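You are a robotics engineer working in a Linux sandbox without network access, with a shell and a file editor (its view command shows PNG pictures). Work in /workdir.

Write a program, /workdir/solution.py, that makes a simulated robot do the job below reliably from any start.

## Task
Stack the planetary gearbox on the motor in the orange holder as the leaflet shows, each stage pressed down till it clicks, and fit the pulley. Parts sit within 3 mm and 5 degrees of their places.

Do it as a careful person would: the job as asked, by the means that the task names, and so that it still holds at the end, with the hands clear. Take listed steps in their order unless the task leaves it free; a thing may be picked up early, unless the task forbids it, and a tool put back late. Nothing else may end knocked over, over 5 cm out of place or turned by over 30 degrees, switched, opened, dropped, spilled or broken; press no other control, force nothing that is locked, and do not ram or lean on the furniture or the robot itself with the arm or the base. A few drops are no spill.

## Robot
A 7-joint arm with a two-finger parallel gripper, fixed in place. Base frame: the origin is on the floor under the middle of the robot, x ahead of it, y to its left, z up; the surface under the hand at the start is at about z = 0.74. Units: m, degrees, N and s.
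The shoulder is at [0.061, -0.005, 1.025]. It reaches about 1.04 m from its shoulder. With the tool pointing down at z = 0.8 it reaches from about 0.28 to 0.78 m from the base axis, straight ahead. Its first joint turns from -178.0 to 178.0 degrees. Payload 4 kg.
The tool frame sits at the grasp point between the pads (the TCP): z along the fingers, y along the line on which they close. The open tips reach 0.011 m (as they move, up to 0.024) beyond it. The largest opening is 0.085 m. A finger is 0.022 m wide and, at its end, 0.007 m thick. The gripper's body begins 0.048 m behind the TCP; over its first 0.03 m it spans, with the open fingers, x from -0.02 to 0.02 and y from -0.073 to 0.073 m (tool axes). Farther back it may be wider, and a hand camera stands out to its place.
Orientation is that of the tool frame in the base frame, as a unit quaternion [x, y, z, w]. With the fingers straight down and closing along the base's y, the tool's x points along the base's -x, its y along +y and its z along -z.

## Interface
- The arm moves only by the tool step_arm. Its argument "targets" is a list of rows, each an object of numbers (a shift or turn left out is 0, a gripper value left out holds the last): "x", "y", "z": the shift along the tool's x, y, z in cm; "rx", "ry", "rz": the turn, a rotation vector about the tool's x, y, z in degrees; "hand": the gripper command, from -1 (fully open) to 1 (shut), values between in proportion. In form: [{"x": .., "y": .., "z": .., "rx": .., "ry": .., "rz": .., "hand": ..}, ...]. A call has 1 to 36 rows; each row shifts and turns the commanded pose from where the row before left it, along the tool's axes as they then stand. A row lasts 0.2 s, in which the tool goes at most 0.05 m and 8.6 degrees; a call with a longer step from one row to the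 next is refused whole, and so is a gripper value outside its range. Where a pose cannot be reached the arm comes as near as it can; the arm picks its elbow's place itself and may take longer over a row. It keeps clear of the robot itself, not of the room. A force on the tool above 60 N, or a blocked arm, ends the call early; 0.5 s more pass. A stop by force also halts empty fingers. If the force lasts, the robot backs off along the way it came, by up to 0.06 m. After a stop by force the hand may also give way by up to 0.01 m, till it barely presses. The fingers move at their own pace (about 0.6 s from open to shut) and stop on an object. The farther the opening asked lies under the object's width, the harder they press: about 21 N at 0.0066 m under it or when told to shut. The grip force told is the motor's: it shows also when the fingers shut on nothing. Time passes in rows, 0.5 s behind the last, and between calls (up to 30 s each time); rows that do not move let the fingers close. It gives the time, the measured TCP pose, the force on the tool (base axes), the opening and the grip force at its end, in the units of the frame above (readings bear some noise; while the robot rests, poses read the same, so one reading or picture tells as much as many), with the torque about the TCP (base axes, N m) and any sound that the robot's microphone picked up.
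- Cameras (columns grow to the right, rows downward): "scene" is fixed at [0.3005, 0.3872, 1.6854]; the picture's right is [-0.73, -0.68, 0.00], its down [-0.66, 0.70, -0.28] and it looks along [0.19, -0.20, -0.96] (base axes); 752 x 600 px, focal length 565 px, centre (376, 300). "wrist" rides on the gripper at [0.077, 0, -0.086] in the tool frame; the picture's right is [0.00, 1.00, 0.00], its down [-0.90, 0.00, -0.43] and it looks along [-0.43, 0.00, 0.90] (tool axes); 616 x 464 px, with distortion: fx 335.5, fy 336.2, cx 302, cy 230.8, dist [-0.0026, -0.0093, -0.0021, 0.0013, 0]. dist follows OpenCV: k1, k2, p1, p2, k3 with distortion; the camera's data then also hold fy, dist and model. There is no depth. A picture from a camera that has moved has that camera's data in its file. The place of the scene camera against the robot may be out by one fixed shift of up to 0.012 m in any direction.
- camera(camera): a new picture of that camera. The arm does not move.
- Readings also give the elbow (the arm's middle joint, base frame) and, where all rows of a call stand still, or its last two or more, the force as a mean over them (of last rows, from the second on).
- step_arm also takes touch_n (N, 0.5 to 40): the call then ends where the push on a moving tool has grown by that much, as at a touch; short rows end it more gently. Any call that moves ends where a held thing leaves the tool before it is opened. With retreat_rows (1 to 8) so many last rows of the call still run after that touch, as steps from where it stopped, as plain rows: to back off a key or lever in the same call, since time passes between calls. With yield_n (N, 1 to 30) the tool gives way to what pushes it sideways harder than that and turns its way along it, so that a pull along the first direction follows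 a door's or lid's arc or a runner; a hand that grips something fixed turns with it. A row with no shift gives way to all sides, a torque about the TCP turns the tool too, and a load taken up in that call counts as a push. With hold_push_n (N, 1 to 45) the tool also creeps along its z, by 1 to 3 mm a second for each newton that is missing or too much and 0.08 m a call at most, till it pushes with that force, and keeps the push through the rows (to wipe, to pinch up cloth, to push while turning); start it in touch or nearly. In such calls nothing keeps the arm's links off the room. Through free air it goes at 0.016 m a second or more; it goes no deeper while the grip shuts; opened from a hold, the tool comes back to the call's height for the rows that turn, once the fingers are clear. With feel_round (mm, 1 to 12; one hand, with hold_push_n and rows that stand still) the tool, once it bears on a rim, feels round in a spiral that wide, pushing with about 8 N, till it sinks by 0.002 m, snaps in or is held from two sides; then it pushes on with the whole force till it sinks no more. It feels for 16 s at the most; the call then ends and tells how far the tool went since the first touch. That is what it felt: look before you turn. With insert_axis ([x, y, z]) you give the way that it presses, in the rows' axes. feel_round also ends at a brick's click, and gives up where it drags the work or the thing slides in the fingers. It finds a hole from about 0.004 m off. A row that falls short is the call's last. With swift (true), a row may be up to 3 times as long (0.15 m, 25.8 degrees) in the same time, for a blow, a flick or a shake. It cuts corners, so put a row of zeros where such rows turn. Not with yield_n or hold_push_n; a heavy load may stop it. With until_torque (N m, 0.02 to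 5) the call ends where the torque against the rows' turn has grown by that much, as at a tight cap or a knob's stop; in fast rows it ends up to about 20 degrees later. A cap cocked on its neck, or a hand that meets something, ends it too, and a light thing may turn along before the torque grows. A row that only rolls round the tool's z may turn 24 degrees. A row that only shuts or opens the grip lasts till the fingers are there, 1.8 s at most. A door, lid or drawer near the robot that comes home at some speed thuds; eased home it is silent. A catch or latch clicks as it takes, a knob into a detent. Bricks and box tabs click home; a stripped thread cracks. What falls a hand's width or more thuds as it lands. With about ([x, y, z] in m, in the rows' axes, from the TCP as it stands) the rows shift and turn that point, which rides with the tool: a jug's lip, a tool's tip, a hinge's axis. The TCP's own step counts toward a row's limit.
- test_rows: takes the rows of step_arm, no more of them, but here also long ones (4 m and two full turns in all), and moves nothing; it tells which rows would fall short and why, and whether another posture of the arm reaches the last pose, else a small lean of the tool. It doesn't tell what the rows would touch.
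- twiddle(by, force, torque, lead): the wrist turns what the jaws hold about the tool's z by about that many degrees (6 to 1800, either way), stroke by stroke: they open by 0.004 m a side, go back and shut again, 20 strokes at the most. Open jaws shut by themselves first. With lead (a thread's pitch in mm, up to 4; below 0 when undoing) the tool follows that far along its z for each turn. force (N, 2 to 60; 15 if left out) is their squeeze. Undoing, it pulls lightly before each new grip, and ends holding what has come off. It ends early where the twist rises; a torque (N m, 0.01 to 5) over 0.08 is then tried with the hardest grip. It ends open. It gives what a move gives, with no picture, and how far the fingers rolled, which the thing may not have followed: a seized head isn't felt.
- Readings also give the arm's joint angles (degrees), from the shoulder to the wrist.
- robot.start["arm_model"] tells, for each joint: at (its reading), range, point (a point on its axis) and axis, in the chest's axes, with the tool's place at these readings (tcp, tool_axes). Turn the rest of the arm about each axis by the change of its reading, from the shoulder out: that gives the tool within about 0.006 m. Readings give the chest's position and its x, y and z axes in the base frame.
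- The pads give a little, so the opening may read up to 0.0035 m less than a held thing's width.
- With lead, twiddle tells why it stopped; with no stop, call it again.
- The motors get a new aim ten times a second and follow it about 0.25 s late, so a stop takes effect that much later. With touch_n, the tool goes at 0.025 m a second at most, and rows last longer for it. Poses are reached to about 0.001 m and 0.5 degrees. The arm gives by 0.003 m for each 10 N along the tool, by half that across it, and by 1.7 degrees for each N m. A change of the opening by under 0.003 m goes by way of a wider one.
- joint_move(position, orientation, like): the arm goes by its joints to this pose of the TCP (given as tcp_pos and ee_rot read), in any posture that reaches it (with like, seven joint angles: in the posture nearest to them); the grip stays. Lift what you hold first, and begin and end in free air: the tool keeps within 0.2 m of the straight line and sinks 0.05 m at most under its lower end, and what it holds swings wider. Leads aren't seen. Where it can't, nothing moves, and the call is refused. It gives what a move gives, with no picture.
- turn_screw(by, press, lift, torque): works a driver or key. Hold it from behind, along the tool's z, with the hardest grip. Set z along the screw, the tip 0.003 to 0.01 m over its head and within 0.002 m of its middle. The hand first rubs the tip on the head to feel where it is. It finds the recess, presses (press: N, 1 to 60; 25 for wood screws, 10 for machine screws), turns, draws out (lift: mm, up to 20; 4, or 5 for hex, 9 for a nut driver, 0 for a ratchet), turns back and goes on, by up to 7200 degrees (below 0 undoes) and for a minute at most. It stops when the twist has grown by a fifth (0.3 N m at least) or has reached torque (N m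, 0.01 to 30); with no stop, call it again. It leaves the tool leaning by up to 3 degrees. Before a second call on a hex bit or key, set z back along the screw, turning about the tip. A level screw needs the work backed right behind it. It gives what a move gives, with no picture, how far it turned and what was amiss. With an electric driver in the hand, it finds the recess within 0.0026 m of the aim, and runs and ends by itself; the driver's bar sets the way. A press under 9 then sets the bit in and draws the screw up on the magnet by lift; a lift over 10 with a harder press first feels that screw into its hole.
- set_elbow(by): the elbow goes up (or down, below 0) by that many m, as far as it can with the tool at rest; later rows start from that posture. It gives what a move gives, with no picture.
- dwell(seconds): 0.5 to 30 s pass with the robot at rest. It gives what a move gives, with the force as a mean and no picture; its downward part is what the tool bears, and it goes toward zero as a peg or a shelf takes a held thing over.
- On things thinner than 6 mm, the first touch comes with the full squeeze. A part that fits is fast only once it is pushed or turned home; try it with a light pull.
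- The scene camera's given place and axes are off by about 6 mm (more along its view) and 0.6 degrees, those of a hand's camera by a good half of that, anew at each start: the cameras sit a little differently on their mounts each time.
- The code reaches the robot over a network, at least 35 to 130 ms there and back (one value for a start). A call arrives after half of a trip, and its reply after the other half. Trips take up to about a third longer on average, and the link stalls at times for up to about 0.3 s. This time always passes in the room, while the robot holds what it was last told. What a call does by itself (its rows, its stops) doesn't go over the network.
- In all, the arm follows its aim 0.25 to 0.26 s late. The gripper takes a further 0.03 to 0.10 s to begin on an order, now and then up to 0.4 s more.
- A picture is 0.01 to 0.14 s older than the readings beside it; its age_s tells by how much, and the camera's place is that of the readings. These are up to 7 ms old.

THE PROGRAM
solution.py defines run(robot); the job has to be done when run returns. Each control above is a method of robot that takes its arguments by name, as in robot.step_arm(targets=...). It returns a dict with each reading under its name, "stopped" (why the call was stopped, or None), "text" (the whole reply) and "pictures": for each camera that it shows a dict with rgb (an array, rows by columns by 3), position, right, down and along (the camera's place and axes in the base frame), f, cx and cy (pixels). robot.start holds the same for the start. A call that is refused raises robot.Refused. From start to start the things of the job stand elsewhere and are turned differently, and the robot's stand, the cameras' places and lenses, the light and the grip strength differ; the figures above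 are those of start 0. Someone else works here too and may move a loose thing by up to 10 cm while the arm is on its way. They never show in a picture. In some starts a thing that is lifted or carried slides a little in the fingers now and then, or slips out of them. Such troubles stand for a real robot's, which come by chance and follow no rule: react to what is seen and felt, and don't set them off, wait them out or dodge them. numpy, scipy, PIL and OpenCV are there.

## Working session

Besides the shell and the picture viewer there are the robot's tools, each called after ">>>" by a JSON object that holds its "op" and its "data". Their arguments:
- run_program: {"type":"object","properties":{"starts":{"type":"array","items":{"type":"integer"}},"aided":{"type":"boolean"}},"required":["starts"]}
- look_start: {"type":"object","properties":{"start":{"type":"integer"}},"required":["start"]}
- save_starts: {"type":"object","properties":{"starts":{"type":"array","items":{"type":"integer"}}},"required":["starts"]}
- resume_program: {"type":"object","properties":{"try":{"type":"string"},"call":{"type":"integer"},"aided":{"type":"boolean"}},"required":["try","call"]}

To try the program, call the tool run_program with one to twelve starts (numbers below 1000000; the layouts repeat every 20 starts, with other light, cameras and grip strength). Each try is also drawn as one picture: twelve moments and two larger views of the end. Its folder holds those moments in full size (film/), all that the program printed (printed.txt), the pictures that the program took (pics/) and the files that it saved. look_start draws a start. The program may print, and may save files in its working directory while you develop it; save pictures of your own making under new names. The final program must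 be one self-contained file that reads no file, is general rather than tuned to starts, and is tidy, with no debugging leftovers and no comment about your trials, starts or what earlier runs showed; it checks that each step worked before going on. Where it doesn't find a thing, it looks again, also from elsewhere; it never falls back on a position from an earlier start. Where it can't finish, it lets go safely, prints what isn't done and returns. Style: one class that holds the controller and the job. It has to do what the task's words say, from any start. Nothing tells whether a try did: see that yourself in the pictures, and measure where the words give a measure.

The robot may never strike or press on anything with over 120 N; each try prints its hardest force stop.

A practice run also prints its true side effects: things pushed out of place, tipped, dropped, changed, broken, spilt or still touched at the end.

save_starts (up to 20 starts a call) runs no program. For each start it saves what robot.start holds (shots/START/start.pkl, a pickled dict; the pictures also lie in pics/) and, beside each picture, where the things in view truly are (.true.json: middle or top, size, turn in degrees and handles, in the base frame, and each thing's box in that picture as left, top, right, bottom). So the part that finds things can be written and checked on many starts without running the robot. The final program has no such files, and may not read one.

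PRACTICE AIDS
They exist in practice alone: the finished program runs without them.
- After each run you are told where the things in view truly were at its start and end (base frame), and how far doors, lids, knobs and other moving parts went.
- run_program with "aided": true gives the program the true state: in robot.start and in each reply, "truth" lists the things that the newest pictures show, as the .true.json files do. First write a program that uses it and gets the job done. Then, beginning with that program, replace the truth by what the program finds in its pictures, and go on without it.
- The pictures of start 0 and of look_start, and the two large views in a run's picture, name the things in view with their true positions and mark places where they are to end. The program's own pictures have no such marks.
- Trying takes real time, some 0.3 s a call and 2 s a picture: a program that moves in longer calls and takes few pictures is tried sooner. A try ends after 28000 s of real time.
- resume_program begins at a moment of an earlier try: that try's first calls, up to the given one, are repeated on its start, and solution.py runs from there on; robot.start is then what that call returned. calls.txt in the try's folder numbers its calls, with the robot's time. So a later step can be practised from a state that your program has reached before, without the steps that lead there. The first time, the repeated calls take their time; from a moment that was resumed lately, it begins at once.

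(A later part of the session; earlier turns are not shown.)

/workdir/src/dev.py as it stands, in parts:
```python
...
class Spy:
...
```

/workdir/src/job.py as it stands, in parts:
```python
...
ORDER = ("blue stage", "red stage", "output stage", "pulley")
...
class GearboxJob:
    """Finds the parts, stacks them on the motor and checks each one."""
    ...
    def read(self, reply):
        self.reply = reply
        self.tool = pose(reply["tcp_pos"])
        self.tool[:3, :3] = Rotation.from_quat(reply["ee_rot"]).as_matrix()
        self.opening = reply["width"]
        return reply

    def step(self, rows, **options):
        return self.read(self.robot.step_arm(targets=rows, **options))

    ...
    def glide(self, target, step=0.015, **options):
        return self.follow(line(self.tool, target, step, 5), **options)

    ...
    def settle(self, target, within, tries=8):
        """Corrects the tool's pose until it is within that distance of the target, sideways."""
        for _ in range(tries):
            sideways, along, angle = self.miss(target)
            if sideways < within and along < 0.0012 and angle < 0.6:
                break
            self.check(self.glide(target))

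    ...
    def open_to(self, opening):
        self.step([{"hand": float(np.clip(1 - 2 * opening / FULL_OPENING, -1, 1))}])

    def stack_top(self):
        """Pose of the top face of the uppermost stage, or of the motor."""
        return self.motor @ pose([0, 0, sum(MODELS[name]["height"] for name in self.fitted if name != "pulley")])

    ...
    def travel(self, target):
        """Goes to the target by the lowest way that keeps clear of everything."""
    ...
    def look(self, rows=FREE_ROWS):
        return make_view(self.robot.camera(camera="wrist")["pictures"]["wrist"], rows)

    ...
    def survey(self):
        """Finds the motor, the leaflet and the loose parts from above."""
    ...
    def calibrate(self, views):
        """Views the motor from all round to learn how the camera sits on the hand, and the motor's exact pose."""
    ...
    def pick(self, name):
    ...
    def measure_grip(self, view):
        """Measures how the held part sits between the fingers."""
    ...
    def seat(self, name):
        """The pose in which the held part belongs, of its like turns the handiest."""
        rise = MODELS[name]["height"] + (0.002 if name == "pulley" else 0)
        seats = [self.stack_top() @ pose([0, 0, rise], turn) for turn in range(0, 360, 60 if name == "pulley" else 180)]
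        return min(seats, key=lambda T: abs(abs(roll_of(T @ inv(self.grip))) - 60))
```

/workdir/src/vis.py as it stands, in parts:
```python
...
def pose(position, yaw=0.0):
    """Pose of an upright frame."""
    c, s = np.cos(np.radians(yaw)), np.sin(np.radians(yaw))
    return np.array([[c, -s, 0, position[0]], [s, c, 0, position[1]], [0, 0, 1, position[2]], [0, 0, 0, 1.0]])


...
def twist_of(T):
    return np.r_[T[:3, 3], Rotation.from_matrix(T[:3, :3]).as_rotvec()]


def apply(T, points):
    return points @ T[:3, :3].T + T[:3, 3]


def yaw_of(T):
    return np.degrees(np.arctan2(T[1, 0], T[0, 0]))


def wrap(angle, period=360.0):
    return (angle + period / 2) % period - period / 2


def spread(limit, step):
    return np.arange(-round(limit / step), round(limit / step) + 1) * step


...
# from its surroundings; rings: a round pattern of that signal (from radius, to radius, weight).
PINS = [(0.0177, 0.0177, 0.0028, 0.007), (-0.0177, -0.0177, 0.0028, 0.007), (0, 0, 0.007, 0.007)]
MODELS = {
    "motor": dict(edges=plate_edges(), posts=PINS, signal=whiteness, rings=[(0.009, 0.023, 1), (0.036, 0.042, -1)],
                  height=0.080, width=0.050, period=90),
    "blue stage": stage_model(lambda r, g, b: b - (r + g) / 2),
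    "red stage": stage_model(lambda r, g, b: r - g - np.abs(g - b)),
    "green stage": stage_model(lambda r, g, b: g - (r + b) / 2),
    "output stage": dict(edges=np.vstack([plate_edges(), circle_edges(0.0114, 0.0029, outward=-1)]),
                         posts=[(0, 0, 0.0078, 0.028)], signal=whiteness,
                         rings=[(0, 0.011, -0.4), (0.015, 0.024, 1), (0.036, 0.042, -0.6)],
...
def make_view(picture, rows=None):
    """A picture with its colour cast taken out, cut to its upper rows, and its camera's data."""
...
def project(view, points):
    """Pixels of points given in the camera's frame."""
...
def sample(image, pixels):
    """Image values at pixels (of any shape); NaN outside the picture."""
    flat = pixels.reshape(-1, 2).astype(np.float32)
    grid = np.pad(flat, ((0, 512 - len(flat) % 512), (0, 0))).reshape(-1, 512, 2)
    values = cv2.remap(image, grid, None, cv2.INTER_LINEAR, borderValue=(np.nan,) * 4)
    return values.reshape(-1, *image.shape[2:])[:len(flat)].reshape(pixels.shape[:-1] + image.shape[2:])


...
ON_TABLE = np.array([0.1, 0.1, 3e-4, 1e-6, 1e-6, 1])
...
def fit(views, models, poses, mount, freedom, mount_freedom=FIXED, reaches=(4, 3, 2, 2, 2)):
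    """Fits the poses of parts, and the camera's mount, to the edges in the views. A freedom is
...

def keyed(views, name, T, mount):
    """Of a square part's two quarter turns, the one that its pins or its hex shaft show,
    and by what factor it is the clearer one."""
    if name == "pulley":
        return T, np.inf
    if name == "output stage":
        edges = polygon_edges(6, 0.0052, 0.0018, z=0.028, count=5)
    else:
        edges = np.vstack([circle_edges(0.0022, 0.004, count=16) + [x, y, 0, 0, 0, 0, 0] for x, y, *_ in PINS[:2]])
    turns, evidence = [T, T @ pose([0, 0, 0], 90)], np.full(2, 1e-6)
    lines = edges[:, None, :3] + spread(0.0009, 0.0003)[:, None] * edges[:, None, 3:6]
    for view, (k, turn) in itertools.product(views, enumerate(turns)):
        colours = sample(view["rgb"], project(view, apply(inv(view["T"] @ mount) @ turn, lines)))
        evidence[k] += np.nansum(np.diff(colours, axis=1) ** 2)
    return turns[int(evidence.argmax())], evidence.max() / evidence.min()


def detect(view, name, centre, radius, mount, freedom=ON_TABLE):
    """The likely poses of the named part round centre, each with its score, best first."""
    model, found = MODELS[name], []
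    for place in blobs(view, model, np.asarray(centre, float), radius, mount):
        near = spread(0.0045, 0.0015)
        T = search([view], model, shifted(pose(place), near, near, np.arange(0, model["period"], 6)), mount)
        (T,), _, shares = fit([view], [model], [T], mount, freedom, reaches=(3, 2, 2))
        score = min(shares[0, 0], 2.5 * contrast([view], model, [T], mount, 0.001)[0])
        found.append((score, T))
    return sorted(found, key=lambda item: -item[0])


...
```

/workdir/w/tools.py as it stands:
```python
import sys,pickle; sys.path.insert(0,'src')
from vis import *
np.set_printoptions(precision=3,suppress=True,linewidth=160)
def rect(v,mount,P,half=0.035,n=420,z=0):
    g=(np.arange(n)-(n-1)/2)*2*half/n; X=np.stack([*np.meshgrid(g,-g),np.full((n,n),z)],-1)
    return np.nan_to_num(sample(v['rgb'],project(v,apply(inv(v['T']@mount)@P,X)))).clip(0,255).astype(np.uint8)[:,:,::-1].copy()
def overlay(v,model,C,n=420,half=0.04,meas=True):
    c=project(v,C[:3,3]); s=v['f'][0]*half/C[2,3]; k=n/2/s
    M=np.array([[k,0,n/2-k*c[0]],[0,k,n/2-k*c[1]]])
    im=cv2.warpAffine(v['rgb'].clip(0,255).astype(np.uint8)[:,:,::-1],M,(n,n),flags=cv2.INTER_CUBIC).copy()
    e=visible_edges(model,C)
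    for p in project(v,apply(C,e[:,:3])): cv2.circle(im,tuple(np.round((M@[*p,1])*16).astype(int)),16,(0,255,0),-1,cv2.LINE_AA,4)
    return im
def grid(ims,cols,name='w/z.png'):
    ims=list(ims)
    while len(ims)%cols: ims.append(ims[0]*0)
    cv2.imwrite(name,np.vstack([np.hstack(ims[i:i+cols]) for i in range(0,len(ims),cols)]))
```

View /workdir/w/z.png

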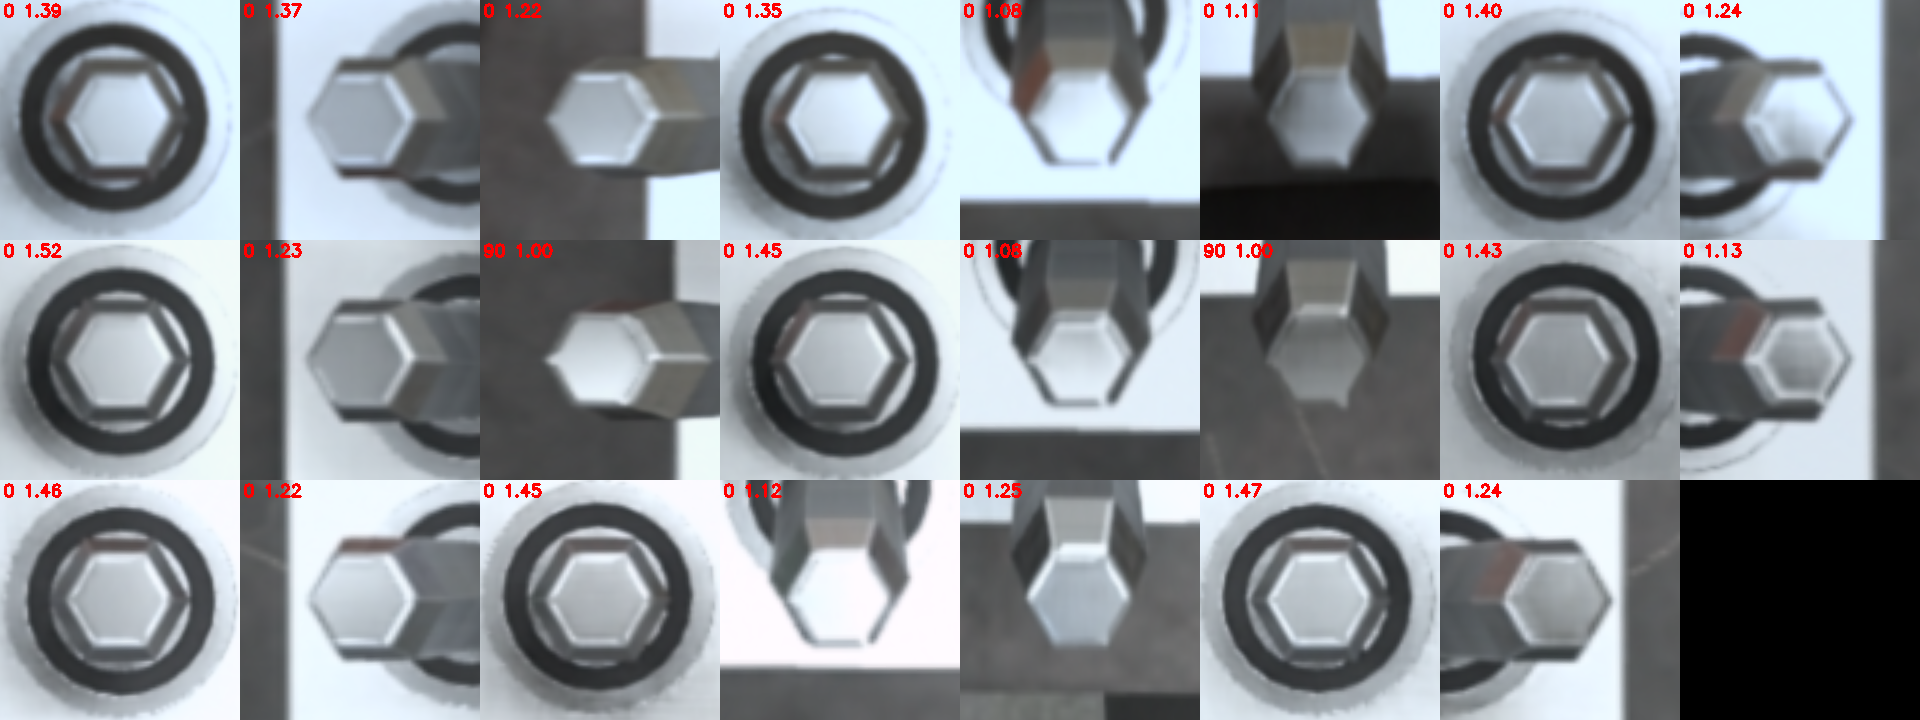

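```bash
cd /workdir && python3 - <<'E'
s=open('src/vis.py').read()
a=s.index('def keyed('); b=s.index('def detect(')
s=s[:a]+'''def gradients(view, T, mount, radius):
    """The brightness gradients, as complex numbers, on a disc round the pose T."""
    x, y = np.meshgrid(spread(radius, 0.0002), spread(radius, 0.0002))
    patch = sample(view["rgb"], project(view, apply(inv(view["T"] @ mount) @ T, np.dstack([x, y, 0 * x]))))
    along_y, along_x = np.gradient(patch.mean(2))
    return np.nan_to_num(along_x + 1j * along_y)[np.hypot(x, y) < radius]


def keyed(views, name, T, mount):
    """Of a square part's two quarter turns, the one that its pins or its hex shaft show,
    and how clearly they show it, from 0 to 1."""
    if name == "pulley":
        return T, 1.0
    if name == "output stage":
        found = np.concatenate([gradients(view, T @ pose([0, 0, SHAFT]), mount, 0.006) for view in views])
        votes = -np.cos(6 * np.angle(found))
    else:
        discs = [(gradients(view, T @ pose([x * PIN_OFFSET, y * PIN_OFFSET, 0.004]), mount, 0.003), x * y)
                 for view, x, y in itertools.product(views, (-1, 1), (-1, 1))]
        found = np.concatenate([disc for disc, _ in discs])
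        votes = np.concatenate([np.full(len(disc), vote) for disc, vote in discs])
    verdict = np.average(votes, weights=np.abs(found) ** 2 + 1e-9)
    return (T if verdict > 0 else T @ pose([0, 0, 0], 90)), abs(verdict)


'''+s[b:]
s=s.replace("PINS = [(0.0177, 0.0177, 0.0028, 0.007), (-0.0177, -0.0177, 0.0028, 0.007), (0, 0, 0.007, 0.007)]",
"PIN_OFFSET, PIN, SHAFT = 0.0177, 0.007, 0.028\nPINS = [(PIN_OFFSET, PIN_OFFSET, 0.0028, PIN), (-PIN_OFFSET, -PIN_OFFSET, 0.0028, PIN), (0, 0, 0.007, PIN)]")
s=s.replace("posts=[(0, 0, 0.0078, 0.028)]","posts=[(0, 0, 0.0078, SHAFT)]")
open('src/vis.py','w').write(s)
E
cat > w/u.py <<'E'
import sys; sys.path.insert(0,'w')
from tools import *
for run in sys.argv[1:]:
  L=pickle.load(open('runs/%s/log.pkl'%run,'rb')); last=L[-1][1]; m=last['mount']
  for name,tn in (('output stage','output stage'),('blue stage','blue gear stage'),('red stage','red gear stage'),('motor','arm motor')):
    tr=[x for _,r in L for x in r['truth'] if x['name']==tn][0]
    T=dict(last['parts'],motor=last['motor'])[name].copy(); T[2,3]=0.74+MODELS[name]['height']
    k=round(wrap(tr['yaw']-yaw_of(T))/90); T=T@pose([0,0,0],90*k); row=[]
    for _,r in L:
        if r.get('target')!=name: continue
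        v=make_view(r['pictures']['wrist'])
        (T1,),_,sh=fit([v],[MODELS[name]],[T],m,ON_TABLE)
        T2,ratio=keyed([v],name,T1,m)
        row.append(round(float(ratio)*(1 if T2 is T1 else -1),2))
    print(run,name,row)
E
python3 w/u.py 008_start9 008_start2 008_start13
```

```text
008_start9 output stage [0.74, 0.76, 0.59, 0.77, 0.66, 0.5, 0.72, 0.53, 0.42]
008_start9 blue stage [1.0, 1.0, 0.95, 1.0, 1.0, 1.0, 1.0, 1.0, 0.96]
008_start9 red stage [1.0, 1.0, 0.99, 1.0, 1.0, 0.99, 1.0, 0.99, 0.99]
008_start9 motor [1.0, 1.0, 0.81, 1.0, 1.0, 0.9, 1.0, 0.96, 0.89]
008_start2 output stage [0.79, 0.71, 0.53, 0.78, 0.67, 0.35, 0.77, 0.51, 0.57]
008_start2 blue stage [1.0, 1.0, 0.94, 1.0, 0.99, 0.96]
008_start2 red stage [1.0, 0.95, 1.0, 1.0, 0.96]
008_start2 motor [1.0, 1.0, 0.8, 1.0, 1.0, 0.88, 1.0, 0.98, 0.82]
008_start13 output stage [0.74, 0.7, 0.73, 0.63, 0.64, 0.76, 0.67]
008_start13 blue stage [1.0, 1.0, 0.99, 1.0, 1.0, 1.0, 1.0, 0.98]
008_start13 red stage [1.0, 1.0, 0.99, 1.0, 1.0, 0.98, 1.0, 1.0, 0.96]
008_start13 motor [1.0, 1.0, 0.78, 1.0, 1.0, 0.92, 1.0, 1.0, 0.83]
```

```bash
cd /workdir && cat > src/exp4.py <<'E'
import sys
def run(robot):
    spy = Spy(robot); j = GearboxJob(spy); spy.job = j; spy.quiet = True
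    def show(tag):
        e = twist_of(inv(seat) @ j.tool @ j.grip); R = seat[:3,:3].T
        print(tag, 'pos', e[:3]*1000, 'rot', np.degrees(e[3:]), 'F', R @ j.reply.get('mean force', j.reply['force']), 'T', R @ j.reply['wrist_torque'], 'n', spy.n)
        return e[2]
    try:
        views = j.survey(); j.calibrate(views)
        for name in ORDER:
            j.pick(name); print('grip force', j.reply['finger_force'])
            seat = j.seat(name); post = 0.025 if name == 'pulley' else 0.007
            j.travel(pose([0,0,post+0.02]) @ seat @ inv(j.grip) @ pose([-0.05,0,0]))
            v = j.look(None); j.measure_grip(v)
            under = j.fitted[-1] if j.fitted else 'motor'
            (T,), _, sh = fit([dict(v, rgb=v['rgb'][:220])], [MODELS[under]], [j.stack_top()], j.mount, ON_TABLE)
            print('top', twist_of(inv(j.stack_top()) @ T)*[1e3,1e3,1e3,57.3,57.3,57.3], sh)
            j.motor = pose([*T[:2,3], j.motor[2,3]], yaw_of(T)); seat = j.seat(name)
            j.travel(pose([0,0,post+0.008]) @ seat @ inv(j.grip))
            for peck in range(5):
                j.measure_grip(j.look(None))
                hover = pose([0,0,post+0.0015]) @ seat @ inv(j.grip)
                j.glide(hover, 0.005); j.settle(hover, 0.0004, 5); show('hover')
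                j.glide(pose([0,0,post-0.005]) @ seat @ inv(j.grip), 0.001, touch_n=2.5)
                if show('peck') < post - 0.0025: break
                j.glide(hover)
            else:
                j.step([{}]*4, hold_push_n=10, feel_round=2); show('feel')
            if name == 'pulley':
                for z in (0.014, 0.008, 0.003):
                    j.glide(pose([0,0,z]) @ seat @ inv(j.grip), 0.002, touch_n=4); show('slide')
            for i in range(20):
                j.step([dict(z=0.07), {}, {}]); show('  down')
                if j.reply['mean force'][2] > 18 or 'heard' in j.reply['text']: break
            j.step([{}]*8, hold_push_n=18); show('push')
            j.step([{}]*8, hold_push_n=2, yield_n=2); show('ease')
            j.measure_grip(j.look(None)); show('end')
            j.step([dict(z=-0.05)]*5+[{}]*3); show('pull')
            j.step([dict(z=0.05)]*5+[{}]*3); show('back')
            j.open_to(0.066); j.held = None; j.fitted.append(name)
            j.glide(pose([0,0,0.04]) @ j.tool); v = j.look(None)
            (T,), _, sh = fit([v], [MODELS[name]], [seat], j.mount, np.array([.1,.1,.1,1,1,1]))
            print('check', twist_of(inv(seat) @ T)*[1e3,1e3,1e3,57.3,57.3,57.3], sh)
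            print([(x['name'][:4], x['centre'], x['yaw'], x['tilt']) for x in spy.log[-1][1]['truth'] if x['name'][:3] in ('arm', name[:3], 'too' if name == 'pulley' else '')])
            if abs(T[2,3] - seat[2,3]) > 0.003: break
    except Exception: traceback.print_exc(file=sys.stdout)
    pickle.dump(spy.log, open('log.pkl', 'wb'))
E
sed -i 's/(0.002 if name == "pulley" else 0)/(0.003 if name == "pulley" else 0)/' src/job.py
cat src/vis.py src/job.py src/dev.py src/exp4.py > solution.py
```

```text
(no output)
```

>>> {"op": "run_program", "data": {"starts": [9], "aided": true}}

```text
start 9: the program ran to its end; ended at 339 s after 246 calls; force stops 0; side effects: none; picture: runs/009_start9/film.png
truly, at the start (base frame, m): toothed pulley middle [0.38, -0.153, 0.749], turned -84.0 degrees; blue gear stage middle [0.477, -0.033, 0.753], turned -81.0 degrees; red gear stage middle [0.241, -0.313, 0.753], turned -116.0 degrees; output stage middle [0.32, -0.354, 0.764], turned -118.0 degrees; green gear stage middle [0.431, -0.099, 0.753], turned -143.0 degrees; arm motor middle [0.403, -0.248, 0.785], turned -135.0 degrees; planetary gearbox leaflet middle [0.52, -0.38, 0.873], turned -134.0 degrees
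truly, at the end (base frame, m): toothed pulley middle [0.404, -0.248, 0.893], turned 105.0 degrees; blue gear stage middle [0.404, -0.248, 0.833], turned -135.0 degrees; red gear stage middle [0.404, -0.248, 0.854], turned -135.0 degrees; output stage middle [0.404, -0.248, 0.885], turned 45.0 degrees; arm motor middle [0.404, -0.248, 0.785], turned -135.0 degrees; planetary gearbox leaflet middle [0.52, -0.38, 0.873], turned -134.0 degrees; green gear stage middle [0.431, -0.099, 0.753], turned -143.0 degrees
.02] n 221
  down pos [0.02 0.07 7.01] rot [-0.1  -0.06  0.21] F [ 1.54 -0.68  4.74] T [-0.13 -0.05 -0.01] n 222
  down pos [0.08 0.02 6.91] rot [0.03 0.04 0.21] F [ 0.64 -1.07  6.44] T [-0.14 -0.03  0.  ] n 223
  down pos [0.02 0.08 6.61] rot [ 0.02 -0.08  0.28] F [ 1.45 -1.18  6.75] T [-0.16 -0.01  0.  ] n 224
  down pos [0.02 0.08 6.41] rot [ 0.02 -0.08  0.28] F [ 1.48 -1.25  6.5 ] T [-0.19 -0.05 -0.01] n 225
  down pos [-0.26  0.08  6.11] rot [ 0.02 -0.08  0.28] F [ 1.52 -1.85  8.79] T [-0.18 -0.04  0.03] n 226
  down pos [0.16 0.37 5.41] rot [ 0.02 -0.08  0.28] F [ 0.54 -1.4   9.19] T [-0.21 -0.03  0.  ] n 227
  down pos [0.16 0.37 5.11] rot [ 0.02 -0.08  0.28] F [ 0.27 -1.23  8.92] T [-0.2  -0.04 -0.03] n 228
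  down pos [0.31 0.09 4.61] rot [ 0.02 -0.08  0.28] F [ 0.51 -1.6  10.18] T [-0.23 -0.04 -0.01] n 229
  down pos [0.09 0.01 3.81] rot [ 0.02 -0.08  0.28] F [ 0.55 -1.45  9.55] T [-0.23 -0.04  0.  ] n 230
  down pos [0.23 0.3  2.41] rot [ 0.02 -0.08  0.28] F [ 0.52 -1.8   9.07] T [-0.14 -0.01 -0.02] n 231
  down pos [-0.05  0.12  0.71] rot [-0.21 -0.05  0.37] F [ 0.06 -2.12  6.79] T [-0.19 -0.05  0.01] n 232
  down pos [-0.1   0.06  0.7 ] rot [-0.11 -0.18  0.37] F [ 0.49 -1.82  9.53] T [-0.22 -0.06  0.02] n 233
  down pos [-0.12  0.08  0.61] rot [ 0.02 -0.08  0.37] F [ 0.34 -2.06 10.83] T [-0.2  -0.06  0.01] n 234
  down pos [-0.05  0.15  0.61] rot [ 0.02 -0.08  0.37] F [ 0.79 -2.12 11.15] T [-0.25 -0.09 -0.02] n 235
  down pos [-0.05  0.15  0.51] rot [ 0.02 -0.08  0.37] F [ 0.28 -2.59 12.83] T [-0.25 -0.07  0.03] n 236
  down pos [-0.05  0.15  0.51] rot [ 0.02 -0.08  0.37] F [ 0.45 -2.63 12.9 ] T [-0.23 -0.11 -0.01] n 237
  down pos [-0.25  0.21  0.3 ] rot [-0.11 -0.17  0.21] F [ 2.23 -3.58 14.66] T [-0.28 -0.1   0.05] n 238
push pos [ 0.04  0.36 -0.2 ] rot [ 0.   -0.19  0.28] F [ 1.36 -3.69 16.83] T [-0.26 -0.08  0.  ] n 239
ease pos [ 0.01 -0.18  0.1 ] rot [1.07 0.01 0.28] F [0.46 0.62 3.25] T [-0.1  -0.07 -0.02] n 240
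grip pulley [-1.22  0.18  7.32] change [-1.31 -0.92  1.55] [ 0.53  0.04 -1.28] [0.65] 0.042
end pos [ 0.5  -0.03  1.38] rot [-0.53  0.24 -1.25] F [0.46 0.62 3.25] T [-0.1  -0.07 -0.02] n 241
pull pos [-0.14  0.04  2.98] rot [-0.53  0.24 -1.25] F [ 0.93 -0.29 -2.55] T [-0.09  0.01  0.01] n 242
back pos [0.36 0.13 2.58] rot [-0.42  0.23 -1.25] F [1.46 0.03 3.52] T [-0.15 -0.04 -0.01] n 243
check [ 0.64  0.85  2.56 -1.59 -0.1  -1.64] [[0.78]]
[('toot', [0.404, -0.248, 0.893], 105.0, 0), ('arm ', [0.404, -0.248, 0.785], -135.0, 0)]
```

```bash
cd /workdir && cut -c1-150 runs/009_start9/printed.txt | grep -v '^grasp' | head -190
```

```text
calib [-2.79  3.75 -0.65 -3.11 -0.36  2.33] 0.7398764016940902 0.9975618091818527 [0.74 0.87 0.69 0.78 1.   0.83 0.91 0.74 0.87 0.96]
keyed blue stage 0.9980328944621956
grip blue stage [-0.76 -0.49  4.15] change [-0.1  -0.81 -0.11] [-0.59 -0.04  0.53] [0.93] 0.05
grip force 42.9
grip blue stage [-1.34 -0.49  3.97] change [-0.15  0.02  0.05] [-0.58  0.   -0.18] [0.95] 0.05
top [-0.1   0.15  0.06  0.   -0.    0.08] [[0.85]]
grip blue stage [-1.39 -0.6   4.45] change [ 0.16 -0.13 -0.23] [-0.05 -0.12  0.48] [0.94] 0.05
hover pos [0.15 0.24 8.26] rot [ 0.11 -0.06  0.12] F [ 0.26 -0.28 -1.32] T [-0.02  0.01  0.03] n 38
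peck pos [-0.27 -0.03  5.67] rot [ 0.26 -0.12  0.12] F [-1.2  -0.35  0.5 ] T [ 0.04 -0.01  0.01] n 39
grip blue stage [-1.73 -0.63  4.25] change [ 0.06 -0.07  0.05] [-0.34 -0.03 -0.2 ] [0.94] 0.05
hover pos [-0.59 -0.19  8.17] rot [ 0.33 -0.18 -0.03] F [ 0.13 -0.06 -1.14] T [-0.02  0.01  0.03] n 47
peck pos [0.39 0.64 5.96] rot [ 0.03 -0.05  0.08] F [0.99 0.28 0.7 ] T [ 0.03  0.01 -0.04] n 48
grip blue stage [-1.2  -0.68  4.68] change [0.01 0.05 0.03] [ 0.53 -0.05  0.43] [0.94] 0.05
hover pos [0.   0.67 8.93] rot [-0.06  0.04 -0.1 ] F [ 0.06 -0.01 -1.25] T [ 0.04  0.04 -0.04] n 56
peck pos [-0.07 -0.25  5.53] rot [-0.06  0.04 -0.1 ] F [ 0.78 -0.49 -0.7 ] T [-0.01 -0.06  0.  ] n 57
grip blue stage [-1.43 -0.43  4.44] change [-0.03 -0.01 -0.15] [-0.23  0.25 -0.23] [0.94] 0.05
hover pos [-0.17 -0.02  8.86] rot [-0.06  0.07  0.05] F [ 0.03 -0.4  -1.21] T [ 0.01 -0.01 -0.02] n 60
peck pos [0.32 0.47 1.56] rot [-0.16  0.03  0.2 ] F [-0.13 -0.65 -1.37] T [-0.04  0.04  0.01] n 61
  down pos [0.32 0.47 1.36] rot [-0.06  0.07  0.09] F [-0.25 -0.68 -0.22] T [0.03 0.01 0.  ] n 62
  down pos [-0.09  0.19  0.66] rot [-0.01 -0.03  0.1 ] F [0.64 1.44 1.73] T [ 0.05 -0.02 -0.02] n 63
  down pos [-0.17  0.12  0.66] rot [-0.01 -0.03  0.1 ] F [0.59 2.14 1.74] T [0.05 0.01 0.  ] n 64
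  down pos [-0.16  0.12  0.56] rot [-0.12 -0.08  0.1 ] F [0.28 1.68 2.4 ] T [ 0.05  0.01 -0.02] n 65
   [66 t=102.4] heard: snap
  down pos [-0.04  0.15 -0.43] rot [0.3 0.1 0.2] F [0.15 0.45 3.13] T [ 0.25 -0.02  0.02] n 66
push pos [-0.03 -0.02 -0.54] rot [-0.06  0.07  0.2 ] F [-0.57  4.24 15.97] T [0.25 0.04 0.  ] n 67
ease pos [-0.1   1.   -0.15] rot [-0.52  0.    0.2 ] F [-0.83 -0.96  2.42] T [ 0.16  0.11 -0.01] n 68
grip blue stage [-1.45 -0.5   4.25] change [-0.09 -0.97  0.12] [-0.02 -0.07 -0.19] [0.97] 0.05
end pos [-0.03  1.03  0.05] rot [0.45 0.09 0.08] F [-0.83 -0.96  2.42] T [ 0.16  0.11 -0.01] n 69
pull pos [-0.4   0.67  0.04] rot [0.4  0.2  0.08] F [ 0.26  0.52 -5.26] T [ 0.11 -0.04  0.01] n 70
back pos [0.3  0.67 0.14] rot [0.36 0.3  0.08] F [-1.5  -0.67  2.43] T [0.11 0.05 0.04] n 71
check [ 0.43 -0.78  0.12  0.69 -0.17 -0.16] [[0.99]]
[('blue', [0.404, -0.248, 0.834], -135.0, 0), ('arm ', [0.404, -0.248, 0.785], -135.0, 0)]
keyed red stage 0.9995225832530864
grip red stage [-0.08 -0.67  5.74] change [-0.09 -0.81  0.34] [-0.3  -1.49  0.54] [0.95] 0.0499
grip force 42.6
grip red stage [ 0.01 -0.43  5.64] change [-0.12  0.4  -0.13] [ 0.09  0.25 -0.1 ] [0.93] 0.0499
top [ 0.01 -0.92  0.17  0.   -0.   -0.2 ] [[1.]]
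grip red stage [ 0.12 -0.79  5.26] change [ 0.07 -0.39 -0.11] [ 0.11 -0.36 -0.38] [0.94] 0.0499
hover pos [-0.57 -0.98  8.17] rot [-0.43  0.11  0.13] F [ 0.16  0.35 -1.15] T [-0.01  0.01 -0.01] n 96
peck pos [ 0.57 -1.4   7.57] rot [-0.43  0.11  0.13] F [-0.28  0.28 -0.1 ] T [ 0.04 -0.01  0.03] n 97
grip red stage [ 0.02 -0.84  5.34] change [-0.05  0.19  0.05] [-0.1  -0.05  0.08] [0.96] 0.0499
hover pos [ 0.21 -0.82  9.09] rot [-0.02 -0.09  0.13] F [ 0.09  0.05 -0.78] T [ 0.01  0.01 -0.03] n 105
peck pos [-0.15 -0.18  6.49] rot [ 0.08 -0.04  0.13] F [-0.21  0.21 -0.4 ] T [-0.03  0.01  0.02] n 106
grip red stage [ 0.08 -0.65  5.57] change [ 0.02 -0.02 -0.04] [0.06 0.19 0.23] [0.97] 0.0499
hover pos [-0.12 -0.31  8.66] rot [ 0.1  -0.06  0.17] F [-0.22 -0.19 -0.97] T [0.01 0.01 0.  ] n 109
peck pos [-0.4   0.67  1.96] rot [ 0.04 -0.21  0.17] F [ 2.03 -0.68  0.26] T [-0.01 -0.04  0.02] n 110
  down pos [-0.33  0.6   2.26] rot [ 0.04 -0.21  0.17] F [ 1.44 -0.59 -2.2 ] T [-0.01 -0.05  0.01] n 111
  down pos [-0.33  0.19  2.16] rot [ 0.14 -0.17  0.17] F [ 1.19  1.55 -0.24] T [ 0.07 -0.04  0.02] n 112
  down pos [-0.34  0.18  1.46] rot [ 0.1  -0.06  0.17] F [1.02 0.99 0.6 ] T [ 0.04  0.02 -0.03] n 113
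  down pos [-0.34  0.18  1.26] rot [ 0.1  -0.06  0.17] F [0.43 0.24 1.83] T [ 0.06 -0.03  0.03] n 114
  down pos [-0.34  0.18  1.26] rot [ 0.1  -0.06  0.17] F [0.28 0.09 2.5 ] T [ 0.01 -0.01  0.  ] n 115
   [116 t=164.8] heard: snap
  down pos [-0.14  0.41  0.46] rot [0.31 0.03 0.17] F [ 0.12 -1.01  3.37] T [0.16 0.08 0.01] n 116
   [117 t=166.9] heard: pop
push pos [-0.14  0.26  0.16] rot [0.16 0.09 0.16] F [-0.27  3.15 15.6 ] T [0.2  0.13 0.01] n 117
ease pos [-0.14  0.76  0.46] rot [-0.45  0.08  0.01] F [-0.07 -0.62  2.32] T [0.11 0.09 0.  ] n 118
grip red stage [-0.11 -0.51  5.5 ] change [-0.09 -0.55 -0.23] [-0.19  0.14 -0.07] [0.96] 0.0499
end pos [-0.28  0.96  0.52] rot [0.09 0.17 0.25] F [-0.07 -0.62  2.32] T [0.11 0.09 0.  ] n 119
pull pos [-0.27  1.08  1.93] rot [-0.12  0.09  0.4 ] F [ 0.27 -0.32 -2.23] T [-0.01  0.06  0.  ] n 120
back pos [-0.06  0.47  0.63] rot [0.13 0.07 0.35] F [ 0.24 -0.11  3.39] T [ 0.11  0.06 -0.01] n 121
check [-0.15  0.1   0.52  0.55  0.23  0.25] [[0.99]]
[('red ', [0.403, -0.248, 0.854], -135.0, 0), ('arm ', [0.403, -0.248, 0.785], -135.0, 0)]
keyed output stage 0.70479625
grip output stage [-0.45  0.47  5.92] change [-0.29 -0.37  0.22] [-0.54  0.45  0.36] [0.98] 0.0499
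grip force 42.2
grip output stage [ 1.11 -0.68  5.39] change [ 0.01 -0.69 -0.39] [ 1.56 -1.15 -0.53] [0.89] 0.0499
top [ 0.07 -0.03  0.56 -0.   -0.    0.17] [[0.97]]
grip output stage [ 0.84 -0.29  5.25] change [-0.06 -0.03  0.01] [-0.27  0.39 -0.15] [0.92] 0.0499
hover pos [0.07 0.04 9.3 ] rot [-0.21  0.28  0.3 ] F [ 0.13 -0.13 -1.31] T [0.01 0.06 0.  ] n 141
peck pos [0.57 0.39 7.1 ] rot [-0.21  0.28  0.3 ] F [ 0.14 -0.14 -0.8 ] T [ 0.01  0.03 -0.04] n 142
grip output stage [ 0.85 -0.53  5.31] change [0.08 0.07 0.05] [ 0.01 -0.24  0.06] [0.91] 0.0499
hover pos [ 0.28 -0.23  8.84] rot [0.18 0.28 0.2 ] F [ 0.19 -0.16 -1.37] T [-0.02  0.04  0.  ] n 146
peck pos [0.93 0.69 7.44] rot [0.14 0.18 0.2 ] F [-0.57  0.56 -0.4 ] T [ 0.03 -0.03  0.  ] n 147
grip output stage [ 1.06 -0.69  5.42] change [ 0.01  0.06 -0.01] [ 0.21 -0.16  0.11] [0.91] 0.0499
hover pos [ 0.05 -0.06  8.02] rot [-0.05 -0.18  0.21] F [-0.28 -0.2  -1.01] T [-0.03 -0.   -0.02] n 151
peck pos [0.18 0.09 6.12] rot [-0.05 -0.18 -0.26] F [-0.07 -0.78 -0.6 ] T [-0.03 -0.   -0.02] n 152
grip output stage [ 1.07 -0.57  5.84] change [-0.16 -0.11  0.05] [0.01 0.12 0.42] [0.91] 0.0499
hover pos [ 0.2 -0.   8.7] rot [0.18 0.17 0.2 ] F [-0.32 -0.22 -1.18] T [-0.01  0.01  0.01] n 155
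peck pos [0.   0.35 5.9 ] rot [ 0.09 -0.04 -0.2 ] F [0.57 0.14 0.7 ] T [-0.05 -0.01  0.03] n 156
grip output stage [ 1.01 -0.23  5.47] change [ 0.04 -0.05 -0.01] [-0.06  0.34 -0.37] [0.91] 0.0499
hover pos [-0.11 -0.28  8.38] rot [ 0.22  0.33 -0.19] F [-0.04  0.42 -1.54] T [-0.01  0.01  0.02] n 163
peck pos [-0.07  0.27  6.97] rot [ 0.04 -0.09 -0.19] F [ 1.13 -0.14  0.1 ] T [ 0.05 -0.06  0.02] n 164
   [166 t=232.1] heard: snap
feel pos [-0.28 -0.28  0.55] rot [ 0.35 -0.84  0.06] F [ 0.86 -0.21  5.26] T [-0.    0.03 -0.02] n 166
  down pos [-0.28 -0.28  0.55] rot [ 0.35 -0.84  0.06] F [0.27 0.4  0.09] T [ 0.01 -0.01  0.  ] n 167
  down pos [-0.28 -0.28  0.55] rot [ 0.35 -0.84  0.06] F [ 0.46 -0.22  2.44] T [-0.06  0.01  0.01] n 168
  down pos [-0.35 -0.2   0.55] rot [ 0.35 -0.84  0.06] F [ 0.18 -0.35  2.57] T [0.01 0.01 0.01] n 169
  down pos [-0.35 -0.2   0.55] rot [ 0.35 -0.84  0.06] F [ 0.32 -0.61  4.71] T [-0.08 -0.02  0.01] n 170
  down pos [-0.35 -0.2   0.55] rot [ 0.35 -0.84  0.06] F [ 0.65 -1.36  6.63] T [-0.06  0.04 -0.03] n 171
  down pos [-0.35 -0.2   0.55] rot [ 0.35 -0.84  0.06] F [ 0.73 -1.31  6.7 ] T [-0.12  0.01 -0.02] n 172
  down pos [-0.35 -0.2   0.55] rot [ 0.35 -0.84  0.06] F [ 0.91 -2.03  8.81] T [-0.15  0.04  0.04] n 173
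  down pos [-0.48 -0.07  0.55] rot [ 0.31 -0.94  0.06] F [ 2.38 -2.66 11.36] T [-0.12 -0.04  0.  ] n 174
  down pos [-0.35 -0.06  0.55] rot [ 0.35 -0.84  0.06] F [ 0.85 -2.81 13.03] T [-0.13 -0.   -0.02] n 175
  down pos [-0.35 -0.06  0.55] rot [ 0.35 -0.84  0.06] F [ 0.66 -2.71 13.46] T [-0.15 -0.01 -0.04] n 176
  down pos [-0.42  0.    0.55] rot [ 0.35 -0.84  0.21] F [ 0.95 -3.63 15.55] T [-0.18 -0.01  0.01] n 177
  down pos [-0.42  0.01  0.45] rot [ 0.46 -0.88  0.21] F [ 1.12 -4.11 17.31] T [-0.17 -0.    0.  ] n 178
  down pos [-0.35 -0.03  0.45] rot [ 0.72 -0.86  0.17] F [ 1.81 -2.9  18.16] T [-0.13 -0.    0.01] n 179
push pos [-0.35 -0.03  0.45] rot [ 0.72 -0.86  0.17] F [ 1.69 -2.68 16.89] T [-0.13 -0.01  0.  ] n 180
ease pos [-0.21 -0.31  0.45] rot [ 0.72 -0.86  0.17] F [0.27 1.54 1.88] T [ 0.06 -0.03 -0.02] n 181
grip output stage [ 0.95 -0.2   5.15] change [ 0.38 -0.02  0.01] [-0.06  0.03 -0.32] [0.92] 0.0499
end pos [-0.14 -0.29  0.78] rot [ 0.33 -0.89  0.16] F [0.27 1.54 1.88] T [ 0.06 -0.03 -0.02] n 182
pull pos [-0.07 -0.07  2.18] rot [ 0.33 -0.89  0.16] F [ 0.16  0.18 -2.65] T [ 0.01 -0.03 -0.01] n 183
back pos [-0.48 -0.08  1.67] rot [ 0.25 -1.1   0.16] F [ 2.1  -0.02  1.68] T [-0.03 -0.2   0.02] n 184
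check [-0.62 -0.48  1.12  0.08  0.61  0.02] [[1.]]
[('outp', [0.404, -0.247, 0.885], 45.0, 0), ('arm ', [0.404, -0.248, 0.785], -135.0, 0)]
keyed pulley 1.0
grip pulley [-0.73 -0.38  8.45] change [-0.62 -0.71  0.18] [-0.65 -0.87  0.16] [0.95] 0.042
grip force 42.5
grip pulley [-1.8   0.12  8.63] change [-0.99 -0.11 -0.76] [-1.07  0.5   0.17] [0.96] 0.042
top [ 0.48  0.4   0.37  0.   -0.   -0.13] [[0.98]]
grip pulley [-2.03  0.16  8.49] change [-0.13  0.01  0.02] [-0.23  0.04 -0.14] [0.97] 0.042
hover pos [ 0.15  0.29 27.01] rot [ 0.06 -0.07 -0.17] F [-0.06 -0.14 -0.58] T [ 0.01  0.   -0.02] n 205
peck pos [ 0.86  0.44 23.01] rot [ 0.06 -0.07 -0.17] F [-0.99  0.42 -0.6 ] T [-0.01 -0.02 -0.03] n 206
grip pulley [-1.74  0.13  8.6 ] change [-0.01  0.13 -0.13] [ 0.29 -0.03  0.11] [0.94] 0.042
hover pos [-0.07 -0.05 26.12] rot [-0.42  0.1   0.28] F [-0.24  0.06 -0.58] T [0.04 0.   0.02] n 214
peck pos [ 0.14 -0.18 19.91] rot [ 0.03  0.05 -0.29] F [-0.13 -0.   -0.28] T [-0.01  0.04 -0.01] n 215
slide pos [ 0.35 -0.11 14.71] rot [ 0.03  0.05 -0.29] F [-0.09 -0.18 -0.59] T [ 0.04  0.01 -0.02] n 216
slide pos [0.22 0.16 8.81] rot [0.03 0.04 0.21] F [-0.2  -0.34  2.63] T [-0.04 -0.04 -0.03] n 217
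slide pos [ 0.22 -0.12  7.51] rot [0.03 0.04 0.21] F [-0.07  0.78 -1.  ] T [-0.08  0.02  0.02] n 218
  down pos [ 0.22 -0.12  7.51] rot [0.03 0.04 0.21] F [ 0.03  0.24 -0.54] T [-0.06  0.03 -0.02] n 219
  down pos [0.22 0.02 7.41] rot [0.03 0.04 0.21] F [ 0.14 -0.28  2.52] T [-0.14  0.03  0.02] n 220
  down pos [ 0.09 -0.    7.21] rot [-0.1  -0.06  0.21] F [ 1.42 -0.74  3.09] T [-0.09 -0.05 -0.02] n 221
  down pos [0.02 0.07 7.01] rot [-0.1  -0.06  0.21] F [ 1.54 -0.68  4.74] T [-0.13 -0.05 -0.01] n 222
  down pos [0.08 0.02 6.91] rot [0.03 0.04 0.21] F [ 0.64 -1.07  6.44] T [-0.14 -0.03  0.  ] n 223
  down pos [0.02 0.08 6.61] rot [ 0.02 -0.08  0.28] F [ 1.45 -1.18  6.75] T [-0.16 -0.01  0.  ] n 224
  down pos [0.02 0.08 6.41] rot [ 0.02 -0.08  0.28] F [ 1.48 -1.25  6.5 ] T [-0.19 -0.05 -0.01] n 225
  down pos [-0.26  0.08  6.11] rot [ 0.02 -0.08  0.28] F [ 1.52 -1.85  8.79] T [-0.18 -0.04  0.03] n 226
  down pos [0.16 0.37 5.41] rot [ 0.02 -0.08  0.28] F [ 0.54 -1.4   9.19] T [-0.21 -0.03  0.  ] n 227
  down pos [0.16 0.37 5.11] rot [ 0.02 -0.08  0.28] F [ 0.27 -1.23  8.92] T [-0.2  -0.04 -0.03] n 228
  down pos [0.31 0.09 4.61] rot [ 0.02 -0.08  0.28] F [ 0.51 -1.6  10.18] T [-0.23 -0.04 -0.01] n 229
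  down pos [0.09 0.01 3.81] rot [ 0.02 -0.08  0.28] F [ 0.55 -1.45  9.55] T [-0.23 -0.04  0.  ] n 230
  down pos [0.23 0.3  2.41] rot [ 0.02 -0.08  0.28] F [ 0.52 -1.8   9.07] T [-0.14 -0.01 -0.02] n 231
  down pos [-0.05  0.12  0.71] rot [-0.21 -0.05  0.37] F [ 0.06 -2.12  6.79] T [-0.19 -0.05  0.01] n 232
  down pos [-0.1   0.06  0.7 ] rot [-0.11 -0.18  0.37] F [ 0.49 -1.82  9.53] T [-0.22 -0.06  0.02] n 233
  down pos [-0.12  0.08  0.61] rot [ 0.02 -0.08  0.37] F [ 0.34 -2.06 10.83] T [-0.2  -0.06  0.01] n 234
  down pos [-0.05  0.15  0.61] rot [ 0.02 -0.08  0.37] F [ 0.79 -2.12 11.15] T [-0.25 -0.09 -0.02] n 235
  down pos [-0.05  0.15  0.51] rot [ 0.02 -0.08  0.37] F [ 0.28 -2.59 12.83] T [-0.25 -0.07  0.03] n 236
  down pos [-0.05  0.15  0.51] rot [ 0.02 -0.08  0.37] F [ 0.45 -2.63 12.9 ] T [-0.23 -0.11 -0.01] n 237
  down pos [-0.25  0.21  0.3 ] rot [-0.11 -0.17  0.21] F [ 2.23 -3.58 14.66] T [-0.28 -0.1   0.05] n 238
push pos [ 0.04  0.36 -0.2 ] rot [ 0.   -0.19  0.28] F [ 1.36 -3.69 16.83] T [-0.26 -0.08  0.  ] n 239
ease pos [ 0.01 -0.18  0.1 ] rot [1.07 0.01 0.28] F [0.46 0.62 3.25] T [-0.1  -0.07 -0.02] n 240
grip pulley [-1.22  0.18  7.32] change [-1.31 -0.92  1.55] [ 0.53  0.04 -1.28] [0.65] 0.042
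end pos [ 0.5  -0.03  1.38] rot [-0.53  0.24 -1.25] F [0.46 0.62 3.25] T [-0.1  -0.07 -0.02] n 241
pull pos [-0.14  0.04  2.98] rot [-0.53  0.24 -1.25] F [ 0.93 -0.29 -2.55] T [-0.09  0.01  0.01] n 242
back pos [0.36 0.13 2.58] rot [-0.42  0.23 -1.25] F [1.46 0.03 3.52] T [-0.15 -0.04 -0.01] n 243
check [ 0.64  0.85  2.56 -1.59 -0.1  -1.64] [[0.78]]
[('toot', [0.404, -0.248, 0.893], 105.0, 0), ('arm ', [0.404, -0.248, 0.785], -135.0, 0)]
```

View /workdir/runs/009_start9/film.png

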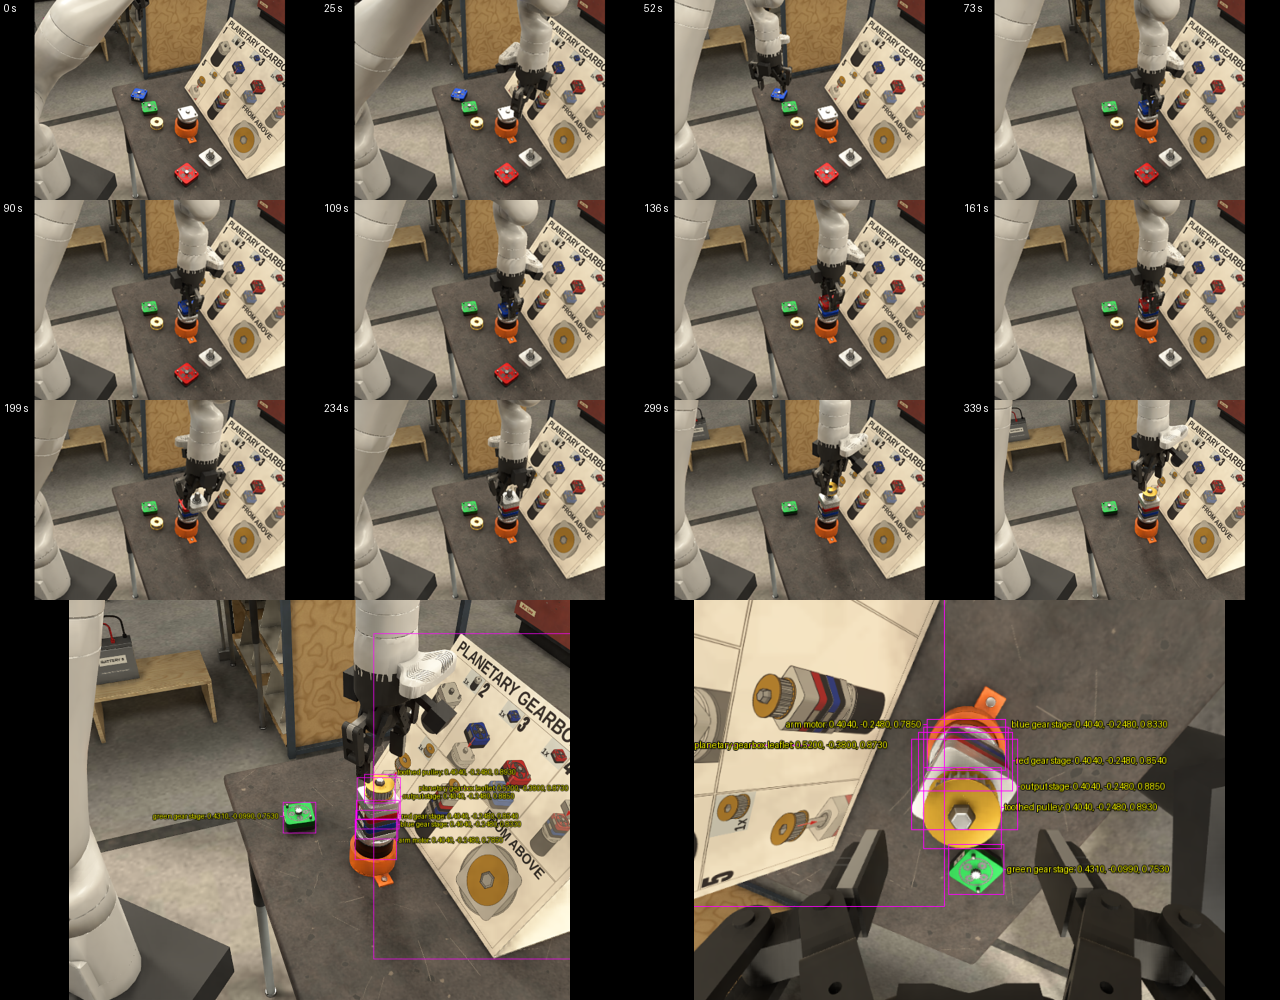

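```bash
cd /workdir && cat > w/state.py <<'E'
import sys,pickle,numpy as np
L=pickle.load(open('runs/%s/log.pkl'%sys.argv[1],'rb')); n=int(sys.argv[2])
r=[r for _,r in L if r['n']>n][0]
def enc(x):
    if isinstance(x,np.ndarray): return 'np.array(%r)'%(x.tolist(),)
    if isinstance(x,dict): return '{'+','.join('%r:%s'%(k,enc(v)) for k,v in x.items())+'}'
    return repr(float(x)) if isinstance(x,np.floating) else repr(x)
print('STATE =',enc({k:r[k] for k in ('grip','motor','mount','held','parts','fitted','leaflet','table')}))
E
cat > src/exp_base.py <<'E'
import sys
def setup(robot):
    spy = Spy(robot); j = GearboxJob(spy); spy.job = j
    j.__dict__.update(STATE)
    seat = j.seat(j.held)
    def show(tag):
        e = twist_of(inv(seat) @ j.tool @ j.grip); R = seat[:3,:3].T
        print(tag, 'pos', e[:3]*1000, 'rot', np.degrees(e[3:]), 'F', R @ j.reply.get('mean force', j.reply['force']), 'T', R @ j.reply['wrist_torque'], 'n', spy.n)
        return e[2]
    return spy, j, seat, show
def truth(spy, *keys):
    print([(x['name'][:4], x['centre'], x['yaw'], x['tilt'], x['foot_top_z']) for x in spy.log[-1][1]['truth'] or [] if x['name'][:3] in keys])
E
cat > src/exp2.py <<'E'
def run(robot):
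    spy, j, seat, show = setup(robot); spy.quiet = True
    try:
        show('start')
        for i in range(7):
            j.step([dict(z=0.1), {}, {}]); show('push')
        for i in range(22):
            j.step([dict(z=-0.1), {}, {}]); show('pull')
        j.look(None); truth(spy, 'blu', 'arm', 'red')
        for i in range(22):
            j.step([dict(z=0.1), {}, {}]); show('push')
            if j.reply['mean force'][2] > 14: break
        j.look(None); truth(spy, 'blu', 'arm', 'red')
    except Exception: traceback.print_exc(file=sys.stdout)
    pickle.dump(spy.log, open('log.pkl', 'wb'))
E
python3 w/state.py 009_start9 116 > src/state.py; cat src/vis.py src/job.py src/dev.py src/state.py src/exp_base.py src/exp2.py > solution.py
```

```text
(no output)
```

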